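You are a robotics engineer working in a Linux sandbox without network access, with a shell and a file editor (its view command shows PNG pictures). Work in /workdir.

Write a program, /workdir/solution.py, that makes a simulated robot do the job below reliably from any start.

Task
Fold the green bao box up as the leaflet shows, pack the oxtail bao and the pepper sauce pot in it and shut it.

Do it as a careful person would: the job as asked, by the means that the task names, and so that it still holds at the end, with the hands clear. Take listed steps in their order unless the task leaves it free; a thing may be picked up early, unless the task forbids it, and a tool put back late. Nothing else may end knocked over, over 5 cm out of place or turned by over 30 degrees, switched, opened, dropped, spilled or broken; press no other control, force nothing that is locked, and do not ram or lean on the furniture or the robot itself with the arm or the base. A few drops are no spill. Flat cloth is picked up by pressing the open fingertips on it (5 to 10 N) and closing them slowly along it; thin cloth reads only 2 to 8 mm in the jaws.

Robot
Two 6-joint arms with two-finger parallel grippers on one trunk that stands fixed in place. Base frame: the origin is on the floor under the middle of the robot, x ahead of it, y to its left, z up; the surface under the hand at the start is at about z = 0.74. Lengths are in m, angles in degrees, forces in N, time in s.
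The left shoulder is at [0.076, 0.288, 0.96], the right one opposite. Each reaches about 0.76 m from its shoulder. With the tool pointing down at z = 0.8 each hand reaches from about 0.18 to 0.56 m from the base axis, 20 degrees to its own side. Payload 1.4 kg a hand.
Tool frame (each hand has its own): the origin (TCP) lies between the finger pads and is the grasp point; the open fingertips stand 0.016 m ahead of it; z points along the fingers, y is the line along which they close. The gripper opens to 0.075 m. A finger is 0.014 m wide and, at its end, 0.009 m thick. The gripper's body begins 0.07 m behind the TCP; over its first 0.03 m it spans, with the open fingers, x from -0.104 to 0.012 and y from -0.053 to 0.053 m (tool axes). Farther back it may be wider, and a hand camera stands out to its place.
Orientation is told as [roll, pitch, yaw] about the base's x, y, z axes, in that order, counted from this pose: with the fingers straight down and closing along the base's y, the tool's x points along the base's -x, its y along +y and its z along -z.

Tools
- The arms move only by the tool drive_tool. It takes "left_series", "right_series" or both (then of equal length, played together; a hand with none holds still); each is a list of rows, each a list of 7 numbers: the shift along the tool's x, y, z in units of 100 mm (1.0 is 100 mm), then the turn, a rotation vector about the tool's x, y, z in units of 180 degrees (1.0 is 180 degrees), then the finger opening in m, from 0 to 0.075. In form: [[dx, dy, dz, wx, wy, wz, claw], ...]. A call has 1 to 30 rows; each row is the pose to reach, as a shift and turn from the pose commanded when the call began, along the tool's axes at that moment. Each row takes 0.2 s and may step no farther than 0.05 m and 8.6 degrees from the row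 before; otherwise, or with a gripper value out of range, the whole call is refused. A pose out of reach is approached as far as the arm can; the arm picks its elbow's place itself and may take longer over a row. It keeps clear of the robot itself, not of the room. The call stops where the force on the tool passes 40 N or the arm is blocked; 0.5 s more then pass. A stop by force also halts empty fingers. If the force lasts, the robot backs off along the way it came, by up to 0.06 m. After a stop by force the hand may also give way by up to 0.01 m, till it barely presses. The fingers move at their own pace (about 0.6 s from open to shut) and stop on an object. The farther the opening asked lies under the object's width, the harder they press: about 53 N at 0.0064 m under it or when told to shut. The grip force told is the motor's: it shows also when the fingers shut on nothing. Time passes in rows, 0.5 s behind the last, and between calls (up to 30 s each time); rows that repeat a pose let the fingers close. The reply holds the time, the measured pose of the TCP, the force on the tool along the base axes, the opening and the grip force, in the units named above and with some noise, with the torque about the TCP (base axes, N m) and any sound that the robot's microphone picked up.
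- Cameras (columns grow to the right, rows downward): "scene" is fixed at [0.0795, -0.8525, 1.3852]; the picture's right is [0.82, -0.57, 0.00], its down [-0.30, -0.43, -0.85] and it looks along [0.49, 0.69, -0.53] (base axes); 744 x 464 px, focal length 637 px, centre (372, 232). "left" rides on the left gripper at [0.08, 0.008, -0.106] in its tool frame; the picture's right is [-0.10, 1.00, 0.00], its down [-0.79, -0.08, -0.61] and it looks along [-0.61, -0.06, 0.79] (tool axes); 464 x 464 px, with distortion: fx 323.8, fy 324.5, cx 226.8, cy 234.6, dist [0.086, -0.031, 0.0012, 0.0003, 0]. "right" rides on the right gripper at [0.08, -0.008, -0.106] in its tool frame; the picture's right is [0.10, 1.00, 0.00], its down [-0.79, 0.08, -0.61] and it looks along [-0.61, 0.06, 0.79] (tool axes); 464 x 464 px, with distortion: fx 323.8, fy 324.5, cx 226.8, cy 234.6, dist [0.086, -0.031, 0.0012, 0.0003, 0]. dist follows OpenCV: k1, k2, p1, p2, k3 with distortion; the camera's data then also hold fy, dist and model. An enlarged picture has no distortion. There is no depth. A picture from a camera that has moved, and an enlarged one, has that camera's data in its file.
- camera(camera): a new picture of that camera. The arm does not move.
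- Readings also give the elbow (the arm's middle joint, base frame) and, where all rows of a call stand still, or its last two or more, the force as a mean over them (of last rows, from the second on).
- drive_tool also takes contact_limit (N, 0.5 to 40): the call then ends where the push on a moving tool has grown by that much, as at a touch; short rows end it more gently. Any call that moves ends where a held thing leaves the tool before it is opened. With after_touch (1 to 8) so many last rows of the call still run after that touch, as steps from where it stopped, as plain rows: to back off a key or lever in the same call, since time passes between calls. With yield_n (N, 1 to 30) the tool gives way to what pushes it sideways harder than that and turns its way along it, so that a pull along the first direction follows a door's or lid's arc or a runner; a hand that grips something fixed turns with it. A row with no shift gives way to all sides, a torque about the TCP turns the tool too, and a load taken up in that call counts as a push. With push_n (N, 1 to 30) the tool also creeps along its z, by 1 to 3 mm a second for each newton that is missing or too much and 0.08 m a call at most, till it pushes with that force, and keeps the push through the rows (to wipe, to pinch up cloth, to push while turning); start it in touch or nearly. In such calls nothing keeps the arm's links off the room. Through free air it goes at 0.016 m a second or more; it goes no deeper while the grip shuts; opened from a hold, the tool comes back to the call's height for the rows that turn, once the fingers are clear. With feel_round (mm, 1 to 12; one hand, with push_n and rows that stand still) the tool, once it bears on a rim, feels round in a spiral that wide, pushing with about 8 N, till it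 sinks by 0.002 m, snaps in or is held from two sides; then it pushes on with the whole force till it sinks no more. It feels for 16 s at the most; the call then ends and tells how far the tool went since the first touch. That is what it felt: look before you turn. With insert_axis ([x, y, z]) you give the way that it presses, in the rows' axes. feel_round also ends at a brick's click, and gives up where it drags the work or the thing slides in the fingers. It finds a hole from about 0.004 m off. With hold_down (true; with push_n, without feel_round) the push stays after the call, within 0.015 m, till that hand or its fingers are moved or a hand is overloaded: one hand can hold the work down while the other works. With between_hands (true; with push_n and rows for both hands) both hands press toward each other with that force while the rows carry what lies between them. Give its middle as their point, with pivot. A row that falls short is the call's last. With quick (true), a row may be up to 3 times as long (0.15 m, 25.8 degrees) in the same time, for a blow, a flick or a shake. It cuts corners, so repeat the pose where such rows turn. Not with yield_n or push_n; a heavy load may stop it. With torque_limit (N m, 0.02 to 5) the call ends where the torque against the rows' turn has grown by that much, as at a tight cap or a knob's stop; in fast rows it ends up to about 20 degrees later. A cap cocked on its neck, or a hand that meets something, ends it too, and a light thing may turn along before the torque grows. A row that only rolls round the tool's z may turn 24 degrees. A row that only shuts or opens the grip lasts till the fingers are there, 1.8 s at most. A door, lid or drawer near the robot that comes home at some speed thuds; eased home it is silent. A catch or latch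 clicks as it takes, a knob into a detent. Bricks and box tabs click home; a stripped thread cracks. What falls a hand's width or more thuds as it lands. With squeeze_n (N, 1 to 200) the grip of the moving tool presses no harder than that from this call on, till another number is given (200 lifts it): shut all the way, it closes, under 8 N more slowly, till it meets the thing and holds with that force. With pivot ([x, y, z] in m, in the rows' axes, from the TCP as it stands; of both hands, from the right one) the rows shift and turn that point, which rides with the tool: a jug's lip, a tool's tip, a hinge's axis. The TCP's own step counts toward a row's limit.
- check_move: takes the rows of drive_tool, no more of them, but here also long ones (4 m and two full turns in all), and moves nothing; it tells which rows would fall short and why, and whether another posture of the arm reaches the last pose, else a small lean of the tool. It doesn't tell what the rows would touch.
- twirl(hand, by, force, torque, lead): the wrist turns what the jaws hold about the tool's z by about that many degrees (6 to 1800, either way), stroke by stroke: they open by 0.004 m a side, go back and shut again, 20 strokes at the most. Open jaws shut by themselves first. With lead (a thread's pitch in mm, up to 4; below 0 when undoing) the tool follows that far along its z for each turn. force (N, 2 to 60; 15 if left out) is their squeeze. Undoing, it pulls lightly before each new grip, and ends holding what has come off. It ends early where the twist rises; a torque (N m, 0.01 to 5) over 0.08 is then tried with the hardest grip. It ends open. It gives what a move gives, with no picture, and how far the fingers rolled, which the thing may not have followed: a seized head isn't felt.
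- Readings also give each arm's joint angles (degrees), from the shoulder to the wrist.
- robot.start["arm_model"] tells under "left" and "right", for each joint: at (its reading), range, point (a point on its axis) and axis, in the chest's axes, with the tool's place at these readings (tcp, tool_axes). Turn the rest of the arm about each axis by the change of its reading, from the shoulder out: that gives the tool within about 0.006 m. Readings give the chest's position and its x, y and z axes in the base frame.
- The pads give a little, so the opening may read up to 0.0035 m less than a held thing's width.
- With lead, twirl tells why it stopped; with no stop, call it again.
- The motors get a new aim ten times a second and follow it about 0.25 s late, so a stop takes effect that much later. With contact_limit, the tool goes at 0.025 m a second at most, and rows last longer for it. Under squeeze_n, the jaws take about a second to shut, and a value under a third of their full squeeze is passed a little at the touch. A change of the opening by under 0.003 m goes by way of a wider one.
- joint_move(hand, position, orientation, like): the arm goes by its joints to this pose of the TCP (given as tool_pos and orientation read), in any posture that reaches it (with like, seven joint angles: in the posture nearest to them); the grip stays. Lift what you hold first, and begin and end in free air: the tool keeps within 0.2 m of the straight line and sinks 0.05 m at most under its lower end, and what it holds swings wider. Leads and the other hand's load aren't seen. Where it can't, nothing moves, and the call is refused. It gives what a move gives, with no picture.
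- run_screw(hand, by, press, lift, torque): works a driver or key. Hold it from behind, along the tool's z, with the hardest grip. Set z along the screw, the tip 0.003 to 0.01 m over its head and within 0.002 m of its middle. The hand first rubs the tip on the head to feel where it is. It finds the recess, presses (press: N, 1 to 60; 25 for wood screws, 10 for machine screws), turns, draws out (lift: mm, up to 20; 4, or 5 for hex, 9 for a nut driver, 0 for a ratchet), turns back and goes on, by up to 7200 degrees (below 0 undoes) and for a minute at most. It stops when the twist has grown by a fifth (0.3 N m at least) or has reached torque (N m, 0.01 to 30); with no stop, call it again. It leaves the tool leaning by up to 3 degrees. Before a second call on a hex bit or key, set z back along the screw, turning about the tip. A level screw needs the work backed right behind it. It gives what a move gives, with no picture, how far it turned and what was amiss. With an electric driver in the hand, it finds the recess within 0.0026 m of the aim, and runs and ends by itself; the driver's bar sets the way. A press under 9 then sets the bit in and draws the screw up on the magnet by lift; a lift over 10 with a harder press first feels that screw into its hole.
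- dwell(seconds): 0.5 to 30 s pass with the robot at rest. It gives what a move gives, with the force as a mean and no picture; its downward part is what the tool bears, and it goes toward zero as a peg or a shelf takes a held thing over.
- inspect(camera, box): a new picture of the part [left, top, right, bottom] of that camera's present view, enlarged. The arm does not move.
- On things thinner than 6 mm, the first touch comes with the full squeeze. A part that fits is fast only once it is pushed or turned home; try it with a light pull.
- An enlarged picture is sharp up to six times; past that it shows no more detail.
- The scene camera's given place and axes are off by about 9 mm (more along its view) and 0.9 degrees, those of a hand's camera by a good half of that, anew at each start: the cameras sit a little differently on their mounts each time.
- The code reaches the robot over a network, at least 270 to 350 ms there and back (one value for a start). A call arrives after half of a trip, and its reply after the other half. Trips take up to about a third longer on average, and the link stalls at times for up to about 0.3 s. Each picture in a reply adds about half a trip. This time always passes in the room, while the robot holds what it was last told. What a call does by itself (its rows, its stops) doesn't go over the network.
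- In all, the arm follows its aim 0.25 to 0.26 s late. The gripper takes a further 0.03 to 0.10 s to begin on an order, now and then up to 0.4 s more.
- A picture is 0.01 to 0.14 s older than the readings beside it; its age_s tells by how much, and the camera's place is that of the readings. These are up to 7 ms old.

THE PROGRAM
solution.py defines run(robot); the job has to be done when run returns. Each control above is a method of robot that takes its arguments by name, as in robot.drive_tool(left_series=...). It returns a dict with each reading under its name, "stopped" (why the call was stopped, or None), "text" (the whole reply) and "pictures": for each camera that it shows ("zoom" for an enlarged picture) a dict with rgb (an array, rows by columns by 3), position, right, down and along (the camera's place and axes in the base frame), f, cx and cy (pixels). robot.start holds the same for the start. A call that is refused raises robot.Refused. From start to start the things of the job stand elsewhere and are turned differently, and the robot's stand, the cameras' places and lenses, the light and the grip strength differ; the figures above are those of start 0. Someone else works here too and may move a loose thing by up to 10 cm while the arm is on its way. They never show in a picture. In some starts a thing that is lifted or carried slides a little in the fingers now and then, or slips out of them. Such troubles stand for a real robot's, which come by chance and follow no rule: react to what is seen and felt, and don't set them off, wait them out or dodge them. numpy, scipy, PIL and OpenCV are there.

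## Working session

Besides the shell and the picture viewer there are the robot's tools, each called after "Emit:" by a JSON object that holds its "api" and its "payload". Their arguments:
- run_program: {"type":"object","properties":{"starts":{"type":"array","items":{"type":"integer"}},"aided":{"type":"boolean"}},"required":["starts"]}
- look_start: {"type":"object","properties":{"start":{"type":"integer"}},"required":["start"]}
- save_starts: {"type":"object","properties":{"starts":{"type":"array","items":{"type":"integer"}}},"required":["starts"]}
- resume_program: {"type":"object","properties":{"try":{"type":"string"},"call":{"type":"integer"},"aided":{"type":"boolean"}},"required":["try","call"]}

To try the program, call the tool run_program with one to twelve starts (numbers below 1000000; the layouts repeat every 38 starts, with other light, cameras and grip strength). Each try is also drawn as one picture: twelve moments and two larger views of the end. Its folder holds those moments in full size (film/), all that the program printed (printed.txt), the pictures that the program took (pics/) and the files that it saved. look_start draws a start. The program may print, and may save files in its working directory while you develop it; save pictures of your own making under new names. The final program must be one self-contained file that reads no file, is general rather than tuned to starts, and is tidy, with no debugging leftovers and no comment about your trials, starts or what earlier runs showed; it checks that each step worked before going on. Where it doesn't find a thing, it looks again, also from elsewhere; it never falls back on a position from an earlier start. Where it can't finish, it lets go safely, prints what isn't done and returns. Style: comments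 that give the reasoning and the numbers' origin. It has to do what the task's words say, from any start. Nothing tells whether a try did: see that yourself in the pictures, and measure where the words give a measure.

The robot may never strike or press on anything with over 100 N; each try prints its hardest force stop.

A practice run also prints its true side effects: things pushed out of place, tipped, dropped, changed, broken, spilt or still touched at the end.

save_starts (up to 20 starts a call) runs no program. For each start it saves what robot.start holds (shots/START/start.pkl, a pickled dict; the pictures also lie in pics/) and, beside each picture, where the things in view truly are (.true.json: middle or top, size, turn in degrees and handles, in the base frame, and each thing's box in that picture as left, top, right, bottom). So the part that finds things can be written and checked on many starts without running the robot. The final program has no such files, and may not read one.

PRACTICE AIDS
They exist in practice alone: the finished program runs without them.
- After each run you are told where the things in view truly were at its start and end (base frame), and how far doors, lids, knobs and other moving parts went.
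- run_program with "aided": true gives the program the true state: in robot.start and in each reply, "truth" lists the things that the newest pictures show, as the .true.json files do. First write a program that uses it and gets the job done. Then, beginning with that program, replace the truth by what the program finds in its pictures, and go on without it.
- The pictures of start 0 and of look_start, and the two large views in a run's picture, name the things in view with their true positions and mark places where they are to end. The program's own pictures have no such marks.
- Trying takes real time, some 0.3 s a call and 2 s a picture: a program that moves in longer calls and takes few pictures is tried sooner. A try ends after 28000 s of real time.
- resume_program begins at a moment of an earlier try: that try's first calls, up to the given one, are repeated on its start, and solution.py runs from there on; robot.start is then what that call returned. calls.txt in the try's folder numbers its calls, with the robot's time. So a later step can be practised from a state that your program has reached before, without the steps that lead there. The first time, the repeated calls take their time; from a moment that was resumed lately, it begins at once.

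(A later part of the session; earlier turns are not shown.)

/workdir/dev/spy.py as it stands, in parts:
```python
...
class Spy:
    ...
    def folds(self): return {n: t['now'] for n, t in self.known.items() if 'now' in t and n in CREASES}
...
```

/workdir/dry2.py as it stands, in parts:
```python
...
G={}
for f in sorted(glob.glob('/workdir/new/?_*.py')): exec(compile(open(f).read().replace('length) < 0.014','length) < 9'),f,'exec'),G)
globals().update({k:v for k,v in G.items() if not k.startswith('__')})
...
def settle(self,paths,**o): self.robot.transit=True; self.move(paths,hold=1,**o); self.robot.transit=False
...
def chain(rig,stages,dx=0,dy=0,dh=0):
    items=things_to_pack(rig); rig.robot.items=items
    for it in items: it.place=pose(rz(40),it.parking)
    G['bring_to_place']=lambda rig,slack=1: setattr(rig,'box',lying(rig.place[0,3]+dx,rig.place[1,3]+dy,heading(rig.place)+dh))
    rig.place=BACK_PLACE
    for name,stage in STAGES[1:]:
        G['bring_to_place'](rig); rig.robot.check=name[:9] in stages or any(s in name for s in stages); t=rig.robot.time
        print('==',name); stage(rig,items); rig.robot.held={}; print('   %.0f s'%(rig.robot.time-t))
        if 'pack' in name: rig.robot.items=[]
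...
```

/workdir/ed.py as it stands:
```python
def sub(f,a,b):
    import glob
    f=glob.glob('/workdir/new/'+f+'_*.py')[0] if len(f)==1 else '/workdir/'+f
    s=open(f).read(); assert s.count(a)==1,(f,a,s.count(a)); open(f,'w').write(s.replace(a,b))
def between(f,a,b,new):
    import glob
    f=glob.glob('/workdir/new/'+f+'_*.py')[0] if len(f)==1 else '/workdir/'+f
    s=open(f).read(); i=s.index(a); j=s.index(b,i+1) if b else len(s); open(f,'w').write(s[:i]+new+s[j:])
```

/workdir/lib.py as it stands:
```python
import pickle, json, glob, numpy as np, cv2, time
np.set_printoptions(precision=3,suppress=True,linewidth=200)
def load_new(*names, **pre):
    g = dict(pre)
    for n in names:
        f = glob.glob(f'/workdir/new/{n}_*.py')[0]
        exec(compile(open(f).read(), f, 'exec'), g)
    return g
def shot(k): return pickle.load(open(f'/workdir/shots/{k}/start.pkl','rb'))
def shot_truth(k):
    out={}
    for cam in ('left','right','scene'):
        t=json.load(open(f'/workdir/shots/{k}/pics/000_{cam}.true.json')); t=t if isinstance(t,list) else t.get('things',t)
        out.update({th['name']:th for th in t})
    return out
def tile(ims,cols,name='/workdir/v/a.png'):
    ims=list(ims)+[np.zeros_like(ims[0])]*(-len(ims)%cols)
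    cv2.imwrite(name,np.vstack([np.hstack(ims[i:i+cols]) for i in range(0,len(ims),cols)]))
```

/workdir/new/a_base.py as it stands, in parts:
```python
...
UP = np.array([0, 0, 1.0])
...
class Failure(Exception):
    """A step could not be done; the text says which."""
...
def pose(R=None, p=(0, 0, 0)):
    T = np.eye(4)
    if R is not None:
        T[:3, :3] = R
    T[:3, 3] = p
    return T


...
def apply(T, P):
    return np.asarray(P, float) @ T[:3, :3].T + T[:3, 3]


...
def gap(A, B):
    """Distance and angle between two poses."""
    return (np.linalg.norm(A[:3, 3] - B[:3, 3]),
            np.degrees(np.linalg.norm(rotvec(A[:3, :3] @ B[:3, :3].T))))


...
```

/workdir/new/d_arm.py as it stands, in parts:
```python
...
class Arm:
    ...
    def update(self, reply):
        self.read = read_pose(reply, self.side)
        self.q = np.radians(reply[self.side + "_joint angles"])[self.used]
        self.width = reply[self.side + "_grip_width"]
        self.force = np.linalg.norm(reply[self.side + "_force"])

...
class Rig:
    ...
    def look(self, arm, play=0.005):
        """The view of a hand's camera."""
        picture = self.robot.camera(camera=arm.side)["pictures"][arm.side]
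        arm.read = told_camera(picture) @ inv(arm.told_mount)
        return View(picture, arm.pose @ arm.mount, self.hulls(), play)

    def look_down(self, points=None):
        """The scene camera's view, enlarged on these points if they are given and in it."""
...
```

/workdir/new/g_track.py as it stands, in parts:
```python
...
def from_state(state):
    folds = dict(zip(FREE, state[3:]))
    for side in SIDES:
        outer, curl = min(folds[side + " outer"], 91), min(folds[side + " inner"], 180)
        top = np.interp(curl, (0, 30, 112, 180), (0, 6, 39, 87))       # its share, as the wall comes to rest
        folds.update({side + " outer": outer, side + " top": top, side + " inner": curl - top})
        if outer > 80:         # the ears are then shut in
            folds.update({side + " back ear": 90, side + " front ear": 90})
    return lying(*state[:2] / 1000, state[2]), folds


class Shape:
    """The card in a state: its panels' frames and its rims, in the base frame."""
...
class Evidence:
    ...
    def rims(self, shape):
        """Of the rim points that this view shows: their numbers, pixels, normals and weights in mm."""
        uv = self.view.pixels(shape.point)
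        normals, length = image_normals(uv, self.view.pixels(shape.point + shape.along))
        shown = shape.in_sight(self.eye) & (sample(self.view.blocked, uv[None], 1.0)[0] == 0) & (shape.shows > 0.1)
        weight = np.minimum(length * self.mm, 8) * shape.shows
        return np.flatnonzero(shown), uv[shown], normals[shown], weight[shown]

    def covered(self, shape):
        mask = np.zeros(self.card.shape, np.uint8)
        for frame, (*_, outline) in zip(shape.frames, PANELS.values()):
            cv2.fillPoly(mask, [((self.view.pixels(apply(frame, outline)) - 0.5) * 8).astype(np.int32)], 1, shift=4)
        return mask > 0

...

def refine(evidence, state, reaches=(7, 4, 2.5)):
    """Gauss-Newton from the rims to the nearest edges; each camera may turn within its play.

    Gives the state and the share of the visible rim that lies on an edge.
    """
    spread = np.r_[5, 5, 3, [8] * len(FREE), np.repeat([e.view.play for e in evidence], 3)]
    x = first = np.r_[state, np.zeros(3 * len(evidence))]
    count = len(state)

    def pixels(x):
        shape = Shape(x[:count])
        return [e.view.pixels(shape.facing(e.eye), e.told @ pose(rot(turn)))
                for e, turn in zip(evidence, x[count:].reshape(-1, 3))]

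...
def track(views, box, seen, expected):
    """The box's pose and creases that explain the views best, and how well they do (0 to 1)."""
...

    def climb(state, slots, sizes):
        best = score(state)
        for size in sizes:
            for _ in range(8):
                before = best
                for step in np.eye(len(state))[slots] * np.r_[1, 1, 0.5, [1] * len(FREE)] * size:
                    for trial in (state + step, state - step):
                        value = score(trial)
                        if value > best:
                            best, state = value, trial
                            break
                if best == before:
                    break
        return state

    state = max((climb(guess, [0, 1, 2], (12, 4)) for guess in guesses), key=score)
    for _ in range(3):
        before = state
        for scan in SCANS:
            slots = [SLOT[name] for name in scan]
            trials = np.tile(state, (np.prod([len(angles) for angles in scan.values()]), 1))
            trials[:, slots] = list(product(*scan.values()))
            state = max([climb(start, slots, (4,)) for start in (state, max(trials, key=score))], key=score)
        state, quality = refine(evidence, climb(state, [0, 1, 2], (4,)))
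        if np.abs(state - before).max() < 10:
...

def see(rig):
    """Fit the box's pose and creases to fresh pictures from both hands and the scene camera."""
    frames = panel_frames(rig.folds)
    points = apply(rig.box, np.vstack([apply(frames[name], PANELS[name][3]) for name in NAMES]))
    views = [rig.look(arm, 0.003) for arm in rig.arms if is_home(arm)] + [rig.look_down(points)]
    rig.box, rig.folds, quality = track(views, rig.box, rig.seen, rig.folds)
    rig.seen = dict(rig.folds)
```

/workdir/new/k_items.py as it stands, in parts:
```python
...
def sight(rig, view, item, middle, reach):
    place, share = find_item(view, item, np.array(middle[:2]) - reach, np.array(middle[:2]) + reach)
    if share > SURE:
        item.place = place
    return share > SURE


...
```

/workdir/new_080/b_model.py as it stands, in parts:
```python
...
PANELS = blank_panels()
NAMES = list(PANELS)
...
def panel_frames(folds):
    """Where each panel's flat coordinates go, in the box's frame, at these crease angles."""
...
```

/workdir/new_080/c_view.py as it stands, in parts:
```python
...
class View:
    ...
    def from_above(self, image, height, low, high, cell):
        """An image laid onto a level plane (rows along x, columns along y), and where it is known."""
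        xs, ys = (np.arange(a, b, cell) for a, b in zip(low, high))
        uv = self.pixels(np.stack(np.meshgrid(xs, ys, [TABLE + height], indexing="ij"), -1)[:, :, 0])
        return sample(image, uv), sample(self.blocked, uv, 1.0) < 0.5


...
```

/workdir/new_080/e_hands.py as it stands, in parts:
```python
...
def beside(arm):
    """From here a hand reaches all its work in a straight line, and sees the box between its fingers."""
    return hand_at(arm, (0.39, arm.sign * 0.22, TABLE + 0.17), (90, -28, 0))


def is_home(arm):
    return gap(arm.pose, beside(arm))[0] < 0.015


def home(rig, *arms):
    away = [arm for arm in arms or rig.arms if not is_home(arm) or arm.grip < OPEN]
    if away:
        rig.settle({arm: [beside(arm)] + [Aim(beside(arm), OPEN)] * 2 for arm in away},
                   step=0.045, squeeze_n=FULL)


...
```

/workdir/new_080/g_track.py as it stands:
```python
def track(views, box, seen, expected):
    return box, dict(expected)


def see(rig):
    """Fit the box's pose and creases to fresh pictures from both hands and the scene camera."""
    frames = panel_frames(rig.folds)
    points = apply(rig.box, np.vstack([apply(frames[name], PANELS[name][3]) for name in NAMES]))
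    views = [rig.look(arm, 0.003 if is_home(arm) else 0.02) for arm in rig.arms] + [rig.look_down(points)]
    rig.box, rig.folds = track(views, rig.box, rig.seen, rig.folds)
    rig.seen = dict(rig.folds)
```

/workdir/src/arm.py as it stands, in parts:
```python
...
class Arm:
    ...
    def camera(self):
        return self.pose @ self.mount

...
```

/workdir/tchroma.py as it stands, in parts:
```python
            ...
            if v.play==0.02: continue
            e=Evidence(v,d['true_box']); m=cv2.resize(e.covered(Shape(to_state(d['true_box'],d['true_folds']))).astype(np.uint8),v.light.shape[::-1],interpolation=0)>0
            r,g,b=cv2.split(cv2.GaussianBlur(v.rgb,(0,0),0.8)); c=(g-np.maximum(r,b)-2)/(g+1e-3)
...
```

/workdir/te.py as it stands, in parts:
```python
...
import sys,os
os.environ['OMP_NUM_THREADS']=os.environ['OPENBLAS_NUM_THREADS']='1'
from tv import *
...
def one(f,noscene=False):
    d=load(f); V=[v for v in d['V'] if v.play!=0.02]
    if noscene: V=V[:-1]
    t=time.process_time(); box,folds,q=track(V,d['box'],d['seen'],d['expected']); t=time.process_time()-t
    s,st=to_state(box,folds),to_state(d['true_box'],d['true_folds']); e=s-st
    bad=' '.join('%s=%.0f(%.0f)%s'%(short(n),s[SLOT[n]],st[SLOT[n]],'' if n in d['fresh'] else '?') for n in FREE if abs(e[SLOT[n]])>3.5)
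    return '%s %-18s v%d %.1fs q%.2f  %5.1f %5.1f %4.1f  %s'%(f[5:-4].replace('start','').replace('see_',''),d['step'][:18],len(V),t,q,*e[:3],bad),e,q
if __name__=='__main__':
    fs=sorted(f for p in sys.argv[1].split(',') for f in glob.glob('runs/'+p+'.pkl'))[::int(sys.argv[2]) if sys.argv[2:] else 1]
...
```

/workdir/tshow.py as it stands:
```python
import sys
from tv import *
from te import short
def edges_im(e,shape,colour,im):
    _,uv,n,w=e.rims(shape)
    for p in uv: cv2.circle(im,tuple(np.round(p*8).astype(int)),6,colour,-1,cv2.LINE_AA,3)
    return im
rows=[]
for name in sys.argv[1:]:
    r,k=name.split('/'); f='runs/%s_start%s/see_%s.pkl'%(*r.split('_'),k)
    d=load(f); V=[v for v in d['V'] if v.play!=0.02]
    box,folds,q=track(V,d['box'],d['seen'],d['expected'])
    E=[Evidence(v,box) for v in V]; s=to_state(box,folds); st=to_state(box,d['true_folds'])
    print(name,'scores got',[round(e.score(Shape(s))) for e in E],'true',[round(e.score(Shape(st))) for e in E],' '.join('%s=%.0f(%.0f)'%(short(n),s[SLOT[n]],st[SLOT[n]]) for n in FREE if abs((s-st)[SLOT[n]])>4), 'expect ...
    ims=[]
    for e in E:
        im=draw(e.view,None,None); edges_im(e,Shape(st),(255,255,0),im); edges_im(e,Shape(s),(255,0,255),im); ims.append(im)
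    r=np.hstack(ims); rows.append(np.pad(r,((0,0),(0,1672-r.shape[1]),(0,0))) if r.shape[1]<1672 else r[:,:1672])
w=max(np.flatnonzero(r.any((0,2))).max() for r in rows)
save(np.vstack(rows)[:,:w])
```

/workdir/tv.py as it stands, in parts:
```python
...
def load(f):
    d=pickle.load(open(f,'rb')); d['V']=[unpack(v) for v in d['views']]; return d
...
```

View /workdir/v/a.png

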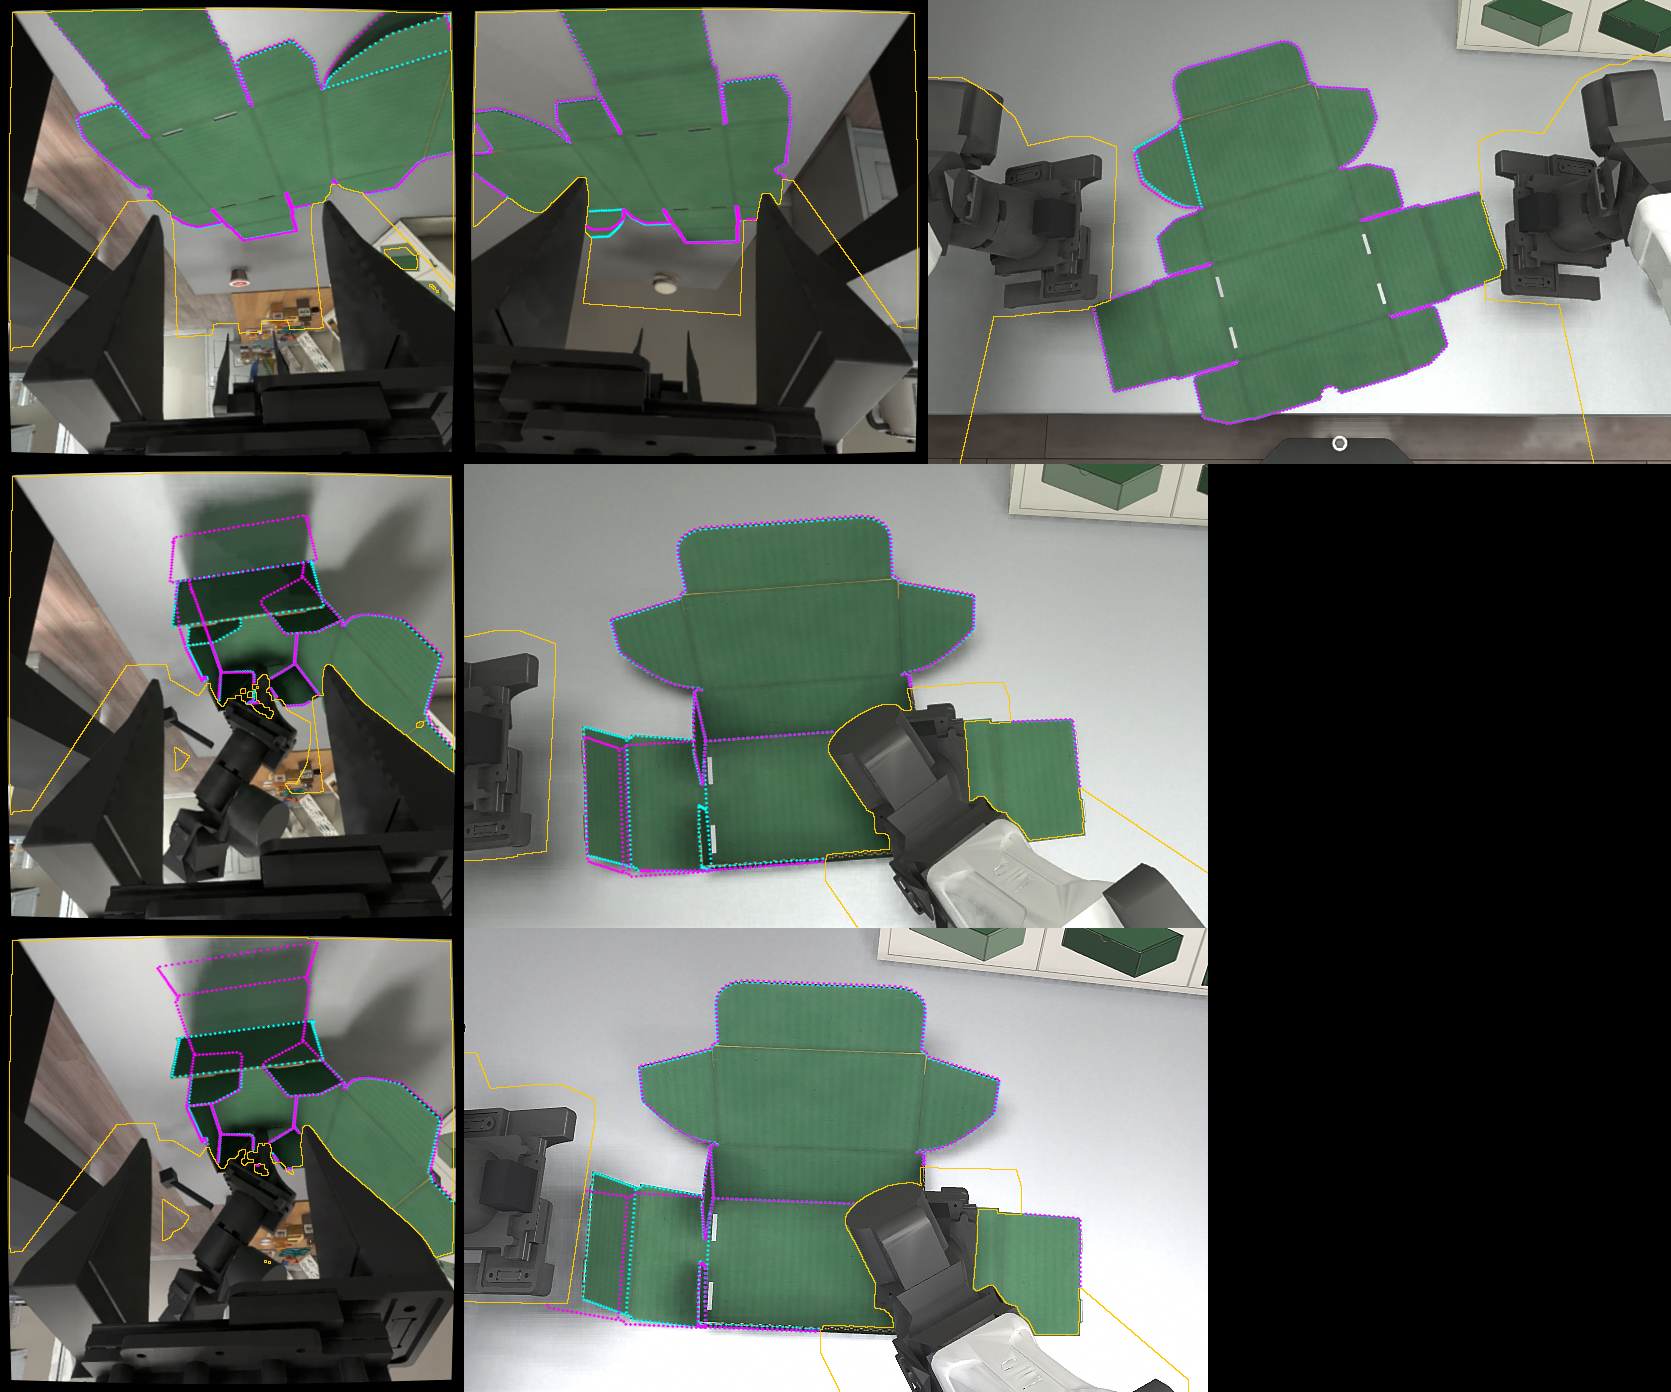

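```bash
cd /workdir && cat > tp.py <<'EOF'
"""tracker variants on hard cases: tp.py 'old=>new;;old=>new' ..."""
import sys,os,re
os.environ['OMP_NUM_THREADS']=os.environ['OPENBLAS_NUM_THREADS']='1'
import glob,pickle,time,numpy as np,cv2
cv2.setNumThreads(1)
HARD='080_14/146 080_14/310 080_16/314 080_5/318 078_17/369 078_17/412 078_17/430 078_2/210 078_2/391 080_3/356 080_5/326 080_5/357 077_12/320'.split()
FS=['runs/%s_start%s/see_%s.pkl'%(*n.split('/')[0].split('_'),n.split('/')[1]) for n in HARD]
ALL=sorted(f for p in os.environ.get('PAT','07[78]_*/see_*,080_*/see_*').split(',') for f in glob.glob('runs/'+p+'.pkl'))
FS=(FS if not os.environ.get('PAT') else [])+[f for f in ALL[::int(os.environ.get('EVERY',12))] if f not in FS]
def short(n): return ''.join(w[0] for w in n.split()) if n not in ('lid', 'tuck', 'back', 'front') else n
def build(v):
    src='\n'.join(open(glob.glob('new/%s_*.py'%k)[0]).read() for k in 'abcdeg')
    for pair in filter(None,v.split(';;')):
        a,b=pair.split('=>'); assert a in src,a; src=src.replace(a,b)
    G={}; exec(src,G); return G
def one(f):
    d=pickle.load(open(f,'rb')); V=[]
    for p,cam,hulls,play in d['views']:
        p=dict(p); p['rgb']=cv2.imdecode(p['rgb'],1)
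        if play!=0.02: V.append(G['View'](p,cam,hulls,play))
    t=time.process_time(); box,folds,q=G['track'](V,d['box'],d['seen'],d['expected']); t=time.process_time()-t
    s,st=G['to_state'](box,folds),G['to_state'](d['true_box'],d['true_folds']); e=s-st; SLOT=G['SLOT']
    bad=' '.join('%s=%.0f(%.0f)%s'%(short(n),s[SLOT[n]],st[SLOT[n]],'' if n in d['fresh'] else '?') for n in SLOT if abs(e[SLOT[n]])>5)
    return '%s %-14s v%d %.1fs q%.2f %4.1f %4.1f %4.1f %s'%(f[5:-4].replace('start','').replace('see_',''),d['step'][:14],len(V),t,q,*e[:3],bad),e,q
from multiprocessing import Pool
for v in sys.argv[1:]:
    G=build(v); print('=====',v); E=[]
    with Pool(2) as p:
        for line,e,q in p.imap(one,FS):
            if np.abs(e[3:]).max()>int(os.environ.get('TOL',7)) or np.abs(e[:2]).max()>3.5 or abs(e[2])>1: print(line,flush=True)
            E.append(e)
    E=np.abs(E); print(len(E),'mean',np.minimum(E,30).mean(0).round(1),'sum %.1f'%np.minimum(E,30).mean(0).sum())
EOF
time python3 tp.py '2 * view.card - 1=>1.15 * view.card - 1' '2 * view.card - 1=>1.15 * view.card - 1;;area / 6=>area / 15'
```

```text
===== 2 * view.card - 1=>1.15 * view.card - 1
078_17/369 fold_side left v2 4.5s q0.77 -0.6 -1.3 -0.1 li=180(58) ro=45(0) ri=180(0)
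078_17/412 fold_side left v2 4.3s q0.75 -0.5 -0.6 -0.4 lo=-7(0)? li=180(62) ro=42(0) ri=180(0)
078_17/430 fold_side left v2 4.2s q0.74 -0.4 -0.8 -0.3 lo=-7(0)? li=180(64) rfe=93(88) ro=52(0) ri=180(0)
078_2/391 fold_side left v2 4.4s q0.91 -1.7 -0.1  0.1 ro=50(0) ri=178(0)
080_3/356 fold_side left v2 5.8s q0.85  1.1  0.9 -0.0 rbe=119(90)
080_5/326 fold_side left v2 5.7s q0.86 -1.1  0.3 -0.2 rbe=98(90)
080_5/357 fold_side left v2 4.2s q0.81 -0.4  1.0 -0.4 lfe=14(87)? lbe=78(87)? rbe=123(90)
077_12/320 fold_side left v2 5.3s q0.84  0.0 -0.5 -0.4 lo=35(29)? li=41(52)
077_12/260 fold_ears righ v2 4.0s q0.95 -0.3 -2.8 -0.1 lw=-12(2)
078_17/405 fold_side left v2 4.1s q0.72 -0.2 -0.8 -0.5 lo=-7(0)? li=180(80) rfe=94(88) rbe=96(89) ro=77(0) ri=150(0)
078_2/423 fold_side left v2 2.9s q0.91 -1.1 -0.0 -0.2 ro=45(0) ri=180(0)
080_16/337 fold_side left v3 5.3s q0.86 -0.3  1.6  0.1 lfe=79(87) lbe=79(88)
080_3/218 drag           v3 3.7s q0.91  2.3  0.2 -0.3 back=74(83)? rfe=-5(1)
080_3/468 fold_side righ v3 3.2s q0.78  1.8 -0.4 -0.3 ri=170(178)
41 mean [0.7 0.7 0.3 0.8 1.  0.9 1.2 2.2 1.1 1.6 4.9 1.2 1.6 3.1 5.1 5.4 1. ] sum 32.7
===== 2 * view.card - 1=>1.15 * view.card - 1;;area / 6=>area / 15
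078_17/369 fold_side left v2 5.0s q0.75 -0.4 -1.7  0.0 li=180(58) ro=53(0) ri=180(0)
078_17/412 fold_side left v2 3.6s q0.75 -0.5 -0.6 -0.4 lo=-7(0)? li=180(62) ro=47(0) ri=180(0)
078_17/430 fold_side left v2 3.5s q0.72 -0.4 -0.7 -0.3 lo=-7(0)? li=180(64) rbe=98(89) ro=76(0) ri=148(0)
078_2/391 fold_side left v2 4.3s q0.91 -1.7 -0.2  0.1 ro=50(0) ri=178(0)
080_3/356 fold_side left v2 6.6s q0.85  1.1  0.9 -0.0 rbe=119(90)
080_5/326 fold_side left v2 6.0s q0.86 -1.2  0.3 -0.3 rbe=99(90)
080_5/357 fold_side left v2 3.1s q0.82 -0.4  0.9 -0.4 lfe=14(87)? lbe=77(87)? rbe=123(90)
077_12/320 fold_side left v2 4.3s q0.84  0.0 -0.5 -0.4 lo=35(29)? li=40(52)
077_12/260 fold_ears righ v2 3.2s q0.95 -0.3 -2.8 -0.1 lw=-13(2)
078_17/405 fold_side left v2 3.6s q0.86 -0.5 -1.2 -0.5 li=86(80) rfe=94(88) rbe=95(89) ro=77(0) ri=150(0)
078_2/423 fold_side left v2 2.6s q0.91 -1.1 -0.0 -0.2 ro=49(0) ri=178(0)
080_16/337 fold_side left v3 4.2s q0.86 -0.3  1.6  0.1 lfe=79(87) lbe=79(88)
080_3/218 drag           v3 2.0s q0.90  2.4  0.3 -0.3 back=74(83)? rfe=-5(1)
080_3/468 fold_side righ v3 3.0s q0.77  1.8 -0.4 -0.3 ri=170(178)
41 mean [0.7 0.7 0.3 0.8 1.  0.9 1.1 2.2 1.1 1.5 4.2 1.3 1.5 3.3 5.2 5.5 1.1] sum 32.3
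real	2m12.483s
user	4m15.538s
sys	0m3.465s
```

```bash
cd /workdir && python3 - <<'EOF'
from ed import *
sub('g','2 * view.card - 1','1.15 * view.card - 1'); sub('g','area / 6','area / 10')
EOF
python3 tshow.py 078_17/369 078_2/391 080_5/357
```

```text
078_17/369 scores got [1537, 1581] true [1418, 1602] li=180(58) ro=44(0) ri=180(0) expected {'lo': 45, 'li': 30}
078_2/391 scores got [1582, 1787] true [1570, 1842] ro=50(0) ri=178(0) expected {'lo': 45, 'li': 30}
080_5/357 scores got [1071, 1358] true [958, 1410] lfe=14(87) lbe=78(87) rbe=123(90) ro=4(0) expected {}
```

View /workdir/v/a.png

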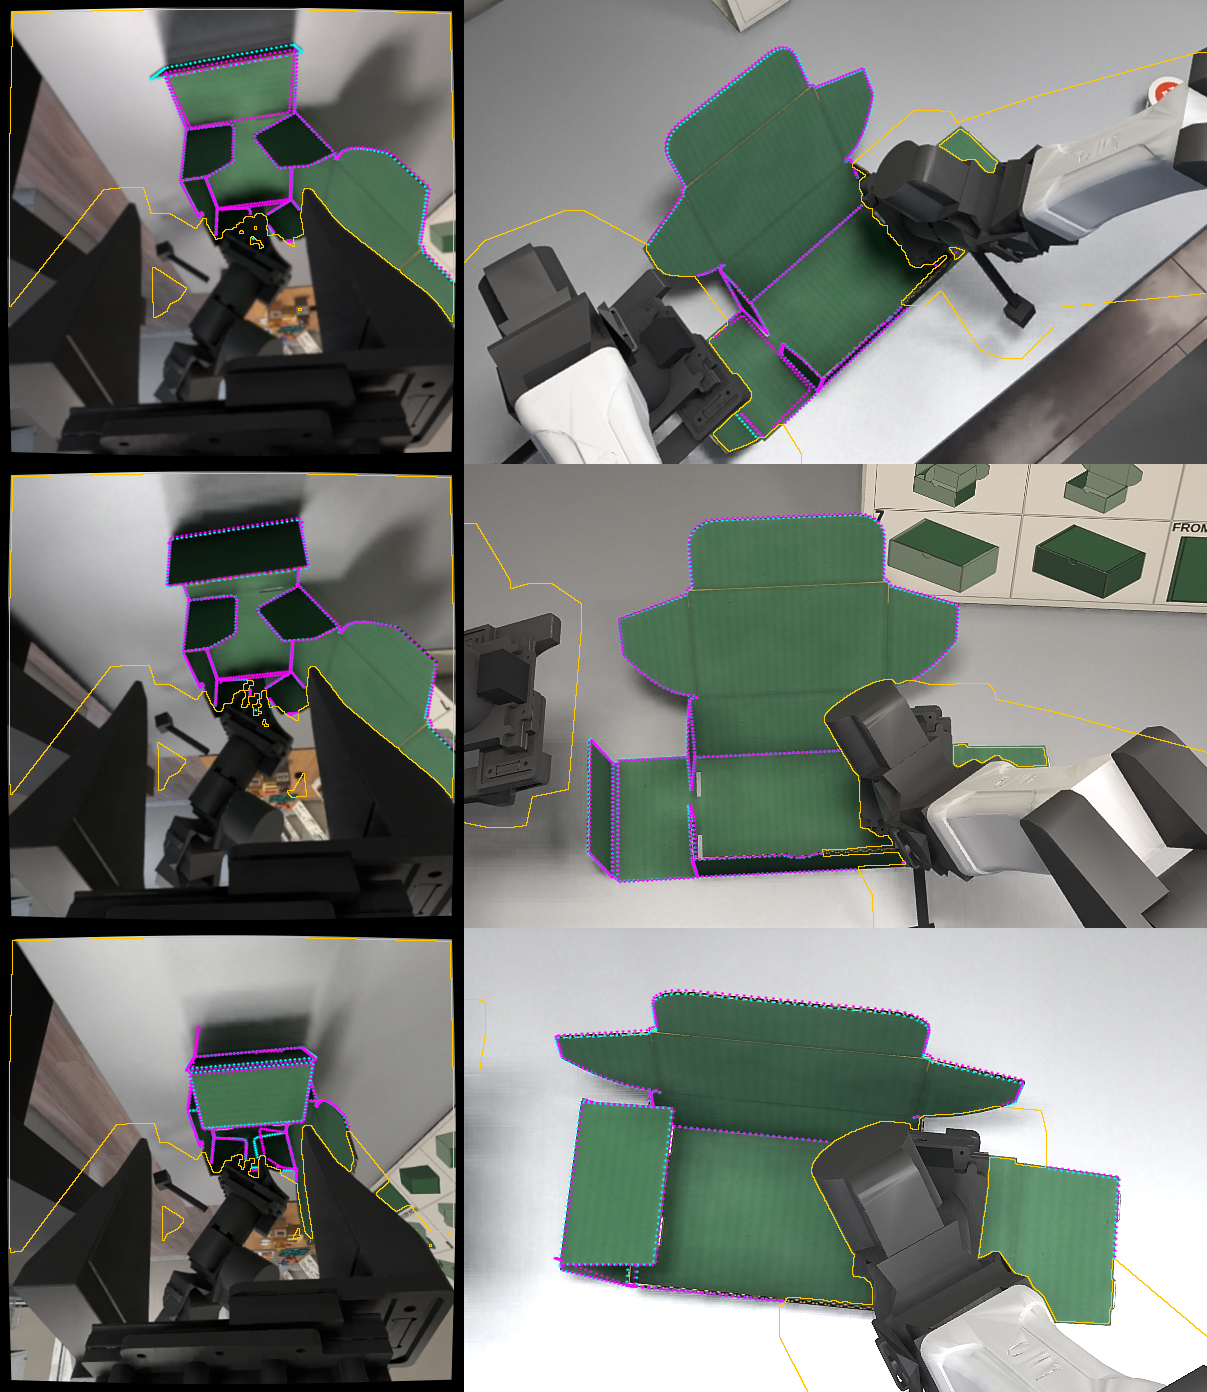

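```bash
cd /workdir && python3 - <<'EOF'
from ed import *
sub('g','''        outer, curl = min(folds[side + " outer"], 91), min(folds[side + " inner"], 180)
''','''        outer = np.clip(folds[side + " outer"], -2, 91)
        curl = min(folds[side + " inner"], 180 if outer > 70 else 130)      # only the tabs hold it right round
''')
sub('g','''        if outer > 80:         # the ears are then shut in
            folds.update({side + " back ear": 90, side + " front ear": 90})
''','''        for ear in (side + " back ear", side + " front ear"):
            if outer > 25:         # the ears are then shut in
                folds[ear] = np.clip(folds[ear], 75 + outer / 6, 105 - outer / 6)
''')
EOF
time python3 tp.py '' '- 0.6 * doubt=>- 1.5 * doubt' '- 0.6 * doubt=>- 1.5 * doubt;;20 + 0.1 * off[0]=>30 + 0.2 * off[0]'
```

```text
===== 
078_17/369 fold_side left v2 3.0s q0.84 -0.7 -1.5 -0.1 li=50(58) ro=77(0) ri=148(0)
078_17/412 fold_side left v2 4.8s q0.82 -0.8 -0.9 -0.5 lo=13(0)? li=39(62) ro=77(0) ri=150(0)
078_17/430 fold_side left v2 3.6s q0.85 -0.6 -0.9 -0.3 ro=76(0) ri=149(0)
078_2/391 fold_side left v2 3.4s q0.90 -1.7 -0.1  0.1 ro=73(0) ri=155(0)
080_3/356 fold_side left v2 4.3s q0.85  1.1  0.9 -0.0 rbe=119(90)
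080_5/326 fold_side left v2 3.9s q0.86 -1.1  0.3 -0.2 rbe=98(90)
080_5/357 fold_side left v2 3.2s q0.83 -0.2  0.9 -0.3 rbe=122(90)
077_12/320 fold_side left v2 4.0s q0.83  0.0 -0.3 -0.4 lo=41(29)? li=27(52)
077_12/260 fold_ears righ v2 2.7s q0.95 -0.3 -2.8 -0.1 lw=-13(2)
078_17/405 fold_side left v2 3.6s q0.85 -0.6 -0.3 -0.5 ro=77(0) ri=150(0)
078_2/423 fold_side left v2 3.7s q0.90 -1.1 -0.0 -0.2 ro=72(0) ri=156(0)
080_3/218 drag           v3 2.6s q0.89  2.3  0.4 -0.4 back=74(83)? rfe=-5(1) ri=6(0)
080_3/468 fold_side righ v3 3.6s q0.76  1.8 -0.4 -0.3 ri=170(178)
41 mean [0.7 0.7 0.3 0.8 1.  0.9 1.1 1.5 0.8 2.  3.9 1.3 1.3 3.  5.3 6.3 1. ] sum 32.0
===== - 0.6 * doubt=>- 1.5 * doubt
078_17/369 fold_side left v2 2.6s q0.89 -0.6 -1.6 -0.1 li=50(58)
078_17/412 fold_side left v2 2.5s q0.85 -0.5 -1.3 -0.4 lo=13(0)? li=39(62)
080_5/326 fold_side left v2 4.7s q0.86 -1.1  0.3 -0.2 rbe=97(90)
077_12/320 fold_side left v2 2.8s q0.83 -0.0 -0.4 -0.4 lo=42(29)? li=26(52)
078_17/405 fold_side left v2 1.4s q0.87 -0.6 -0.6 -0.5 li=88(80)
080_3/218 drag           v3 2.7s q0.90  2.4  0.4 -0.3 back=74(83)? rfe=-5(1)
41 mean [0.7 0.7 0.3 0.9 1.  0.9 1.1 1.4 0.8 2.  4.  0.9 1.6 1.5 0.9 1.5 1.1] sum 21.2
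===== - 0.6 * doubt=>- 1.5 * doubt;;20 + 0.1 * off[0]=>30 + 0.2 * off[0]
078_17/369 fold_side left v2 2.4s q0.89 -0.6 -1.6 -0.1 li=50(58)
078_17/412 fold_side left v2 2.6s q0.85 -0.5 -1.3 -0.4 lo=13(0)? li=39(62)
080_5/326 fold_side left v2 3.9s q0.86 -1.1  0.3 -0.2 rbe=97(90)
077_12/320 fold_side left v2 2.7s q0.83 -0.0 -0.4 -0.4 lo=42(29)? li=26(52)
078_17/405 fold_side left v2 1.4s q0.87 -0.6 -0.6 -0.5 li=88(80)
080_3/218 drag           v3 2.0s q0.90  2.4  0.4 -0.3 back=74(83)? rfe=-5(1)
41 mean [0.7 0.7 0.3 0.9 1.  0.9 1.1 1.4 0.8 2.  4.  0.9 1.6 1.5 0.9 1.5 1.1] sum 21.2
real	2m31.240s
user	4m51.683s
sys	0m4.234s
```

```bash
cd /workdir && python3 - <<'EOF'
from ed import *
sub('g','- 0.6 * doubt','- 1.5 * doubt'); sub('g','20 + 0.1 * off[0]','30 + 0.2 * off[0]')
sub('g','1.15 * view.card - 1','2 * view.card - 1')
between('g','    def covered(self, shape):','def refine(','''    def area(self, shape, green=1.0):
        """The mm2 of green that a shape covers, at the given worth, less the mm2 of all else."""
        mask = np.zeros(self.card.shape, np.uint8)
        for frame, (*_, outline) in zip(shape.frames, PANELS.values()):
            cv2.fillPoly(mask, [((self.view.pixels(apply(frame, outline)) - 0.5) * 8).astype(np.int32)], 1, shift=4)
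        return np.minimum(self.card[mask > 0], green).sum() * (2 * self.mm) ** 2

    def score(self, shape):
        """In mm of rim: an edge that is there gains 0.7, one that is not loses 0.3.

        Green counts for little, since a glossy table mirrors the card.
        """
        _, uv, normals, weight = self.rims(shape)
        direction = np.round(np.arctan2(normals[:, 1], normals[:, 0]) * 8 / np.pi).astype(int) % 8
        column, row = np.round(uv).astype(int).T
        return weight @ (self.edges[direction, row, column] - 0.3) + self.area(shape, 0.15) / 10


''')
sub('g','''    def climb(state, slots, sizes):
        best = score(state)''','''    def overlap(state):     # coarse, but it leads to a box that has been moved far
        return sum(e.area(Shape(state)) for e in evidence)

    def climb(state, slots, sizes, score=score):
        best = score(state)''')
sub('g','''    state = max((climb(guess, [0, 1, 2], (12, 4)) for guess in guesses), key=score)
''','''    starts = [*guesses, *(climb(guess, [0, 1, 2], (40, 15, 6), overlap) for guess in guesses)]
    state = max((climb(start, [0, 1, 2], (12, 4)) for start in starts), key=score)
''')
between('g','def see(rig):','@@@','') if False else None
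s=open('new/g_track.py').read(); s=s[:s.index('def see(rig):')]+'''def see(rig):
    """Fit the box's pose and creases to fresh pictures from the scene camera and the hands that are free."""
    free = [arm for arm in rig.arms if is_home(arm)]
    frames = panel_frames(rig.folds)
    points = apply(rig.box, np.vstack([apply(frames[name], PANELS[name][3]) for name in NAMES]))
    views = [rig.look(arm, 0.003) for arm in free] + [rig.look_down(points)]
    box, folds, quality = track(views, rig.box, rig.seen, rig.folds)
    if quality < 0.6 or gap(box, rig.box)[0] > 0.04:       # a good fit has 0.7 to 0.95 of its rim on edges
        for arm in free:
            rig.settle({arm: pose(None, 0.07 * UP) @ beside(arm)})
            views.append(rig.look(arm))
            home(rig, arm)
        box, folds, quality = track(views + [rig.look_down()], box, rig.seen, rig.folds)
        if quality < 0.4:
            raise Failure("the box was not recognised")
    rig.box, rig.folds, rig.seen = box, folds, dict(folds)
'''
open('new/g_track.py','w').write(s)
s=open('tp.py').read()
s=s.replace("    t=time.process_time(); box,folds,q=G['track']","""    if os.environ.get('SHIFT'):
        r=np.random.RandomState(len(f)+int(f[-7:-4])); a=r.uniform(0,6.28); b=d['box']
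        d['box']=G['lying'](b[0,3]+0.1*np.cos(a),b[1,3]+0.1*np.sin(a),G['heading'](b)+r.uniform(-15,15))
    t=time.process_time(); box,folds,q=G['track']""")
open('tp.py','w').write(s)
EOF
time SHIFT=1 python3 tp.py ''
```

```text
===== 
078_17/412 fold_side left v2 3.8s q0.85 -0.5 -1.2 -0.4 lo=13(0)? li=39(62)
077_12/320 fold_side left v2 2.7s q0.79  0.0 -0.3 -0.4 lo=48(29)? li=12(52)
080_3/218 drag           v3 5.3s q0.90  2.4  0.4 -0.3 back=74(83)? rfe=-5(1)
41 mean [0.7 0.7 0.3 0.9 1.  0.9 1.1 1.3 0.7 2.2 3.9 0.9 1.7 1.5 1.  1.5 1. ] sum 21.2
real	1m20.425s
user	2m23.107s
sys	0m1.621s
```

```bash
cd /workdir && cat > ti.py <<'EOF'
import sys,os,glob,pickle,time
from lib import *
G=load_new('a','b','c','d','e','g','k','m') if False else None
def build(v=''):
    src='\n'.join(open(f).read() for f in sorted(glob.glob('new/?_*.py')))
    for pair in filter(None,v.split(';;')):
        a,b=pair.split('=>'); assert a in src,a; src=src.replace(a,b)
    G={}; exec(src,G); return G
class R: left=right=None
def load(G,f):
    d=pickle.load(open(f,'rb')); p,cam,hulls,play=d['view']; p=dict(p); p['rgb']=cv2.imdecode(p['rgb'],1)
    d['V']=G['View'](p,cam,hulls,play); d['I']=[i for i in G['things_to_pack'](R) if i.name==d['item']][0]; return d
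if __name__=='__main__':
    G=build(sys.argv[2] if sys.argv[2:] else ''); tiles=[]
    for f in sorted(glob.glob(os.environ.get('PAT','runs/0[78]*/item_*.pkl'))):
        if pickle.load(open(f,'rb'))['item']!=sys.argv[1]: continue
        d=load(G,f); T,s=G['find_item'](d['V'],d['I'],d['low'],d['high']); t=d['true']; v=d['V']
        e='' if t is None else '%5.1f %5.1f %5.1f'%(*(T[:2,3]-t[:2,3])*1000,(G['heading'](T)-G['heading'](t)+90)%180-90)
        print(len(tiles),f[5:-4].replace('start','').replace('item_',''),'%.2f'%s,e,'h=%.2f'%(v.camera[2,3]-0.74))
        c=(t if t is not None else T)[:2,3]
        im,known=v.from_above(v.rgb,d['I'].height,c-0.075,c+0.0749,0.001); im=np.clip(im,0,255).astype(np.uint8)[...,::-1].copy(); im[~known]//=2
        a=np.linspace(0,6.28,24); P=G['apply'](T,np.c_[np.c_[np.cos(a),np.sin(a)]*d['I'].half_axes,a*0])[:,:2]
        for p in (P-c+0.075)*1000: cv2.circle(im,(int(p[1]),int(p[0])),0,(255,0,255),-1)
        cv2.putText(im,'%d %.2f'%(len(tiles),s),(2,12),0,0.45,(0,255,255),1); tiles.append(im[:150,:150])
    while len(tiles)%11: tiles.append(tiles[0]*0)
    if os.path.exists('v/a.png'): os.remove('v/a.png')
    cv2.imwrite('v/a.png',np.vstack([np.hstack(tiles[k:k+11]) for k in range(0,len(tiles),11)]))
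EOF
python3 ti.py bao | paste - - | column -t
```

```text
bash: column: command not found
```

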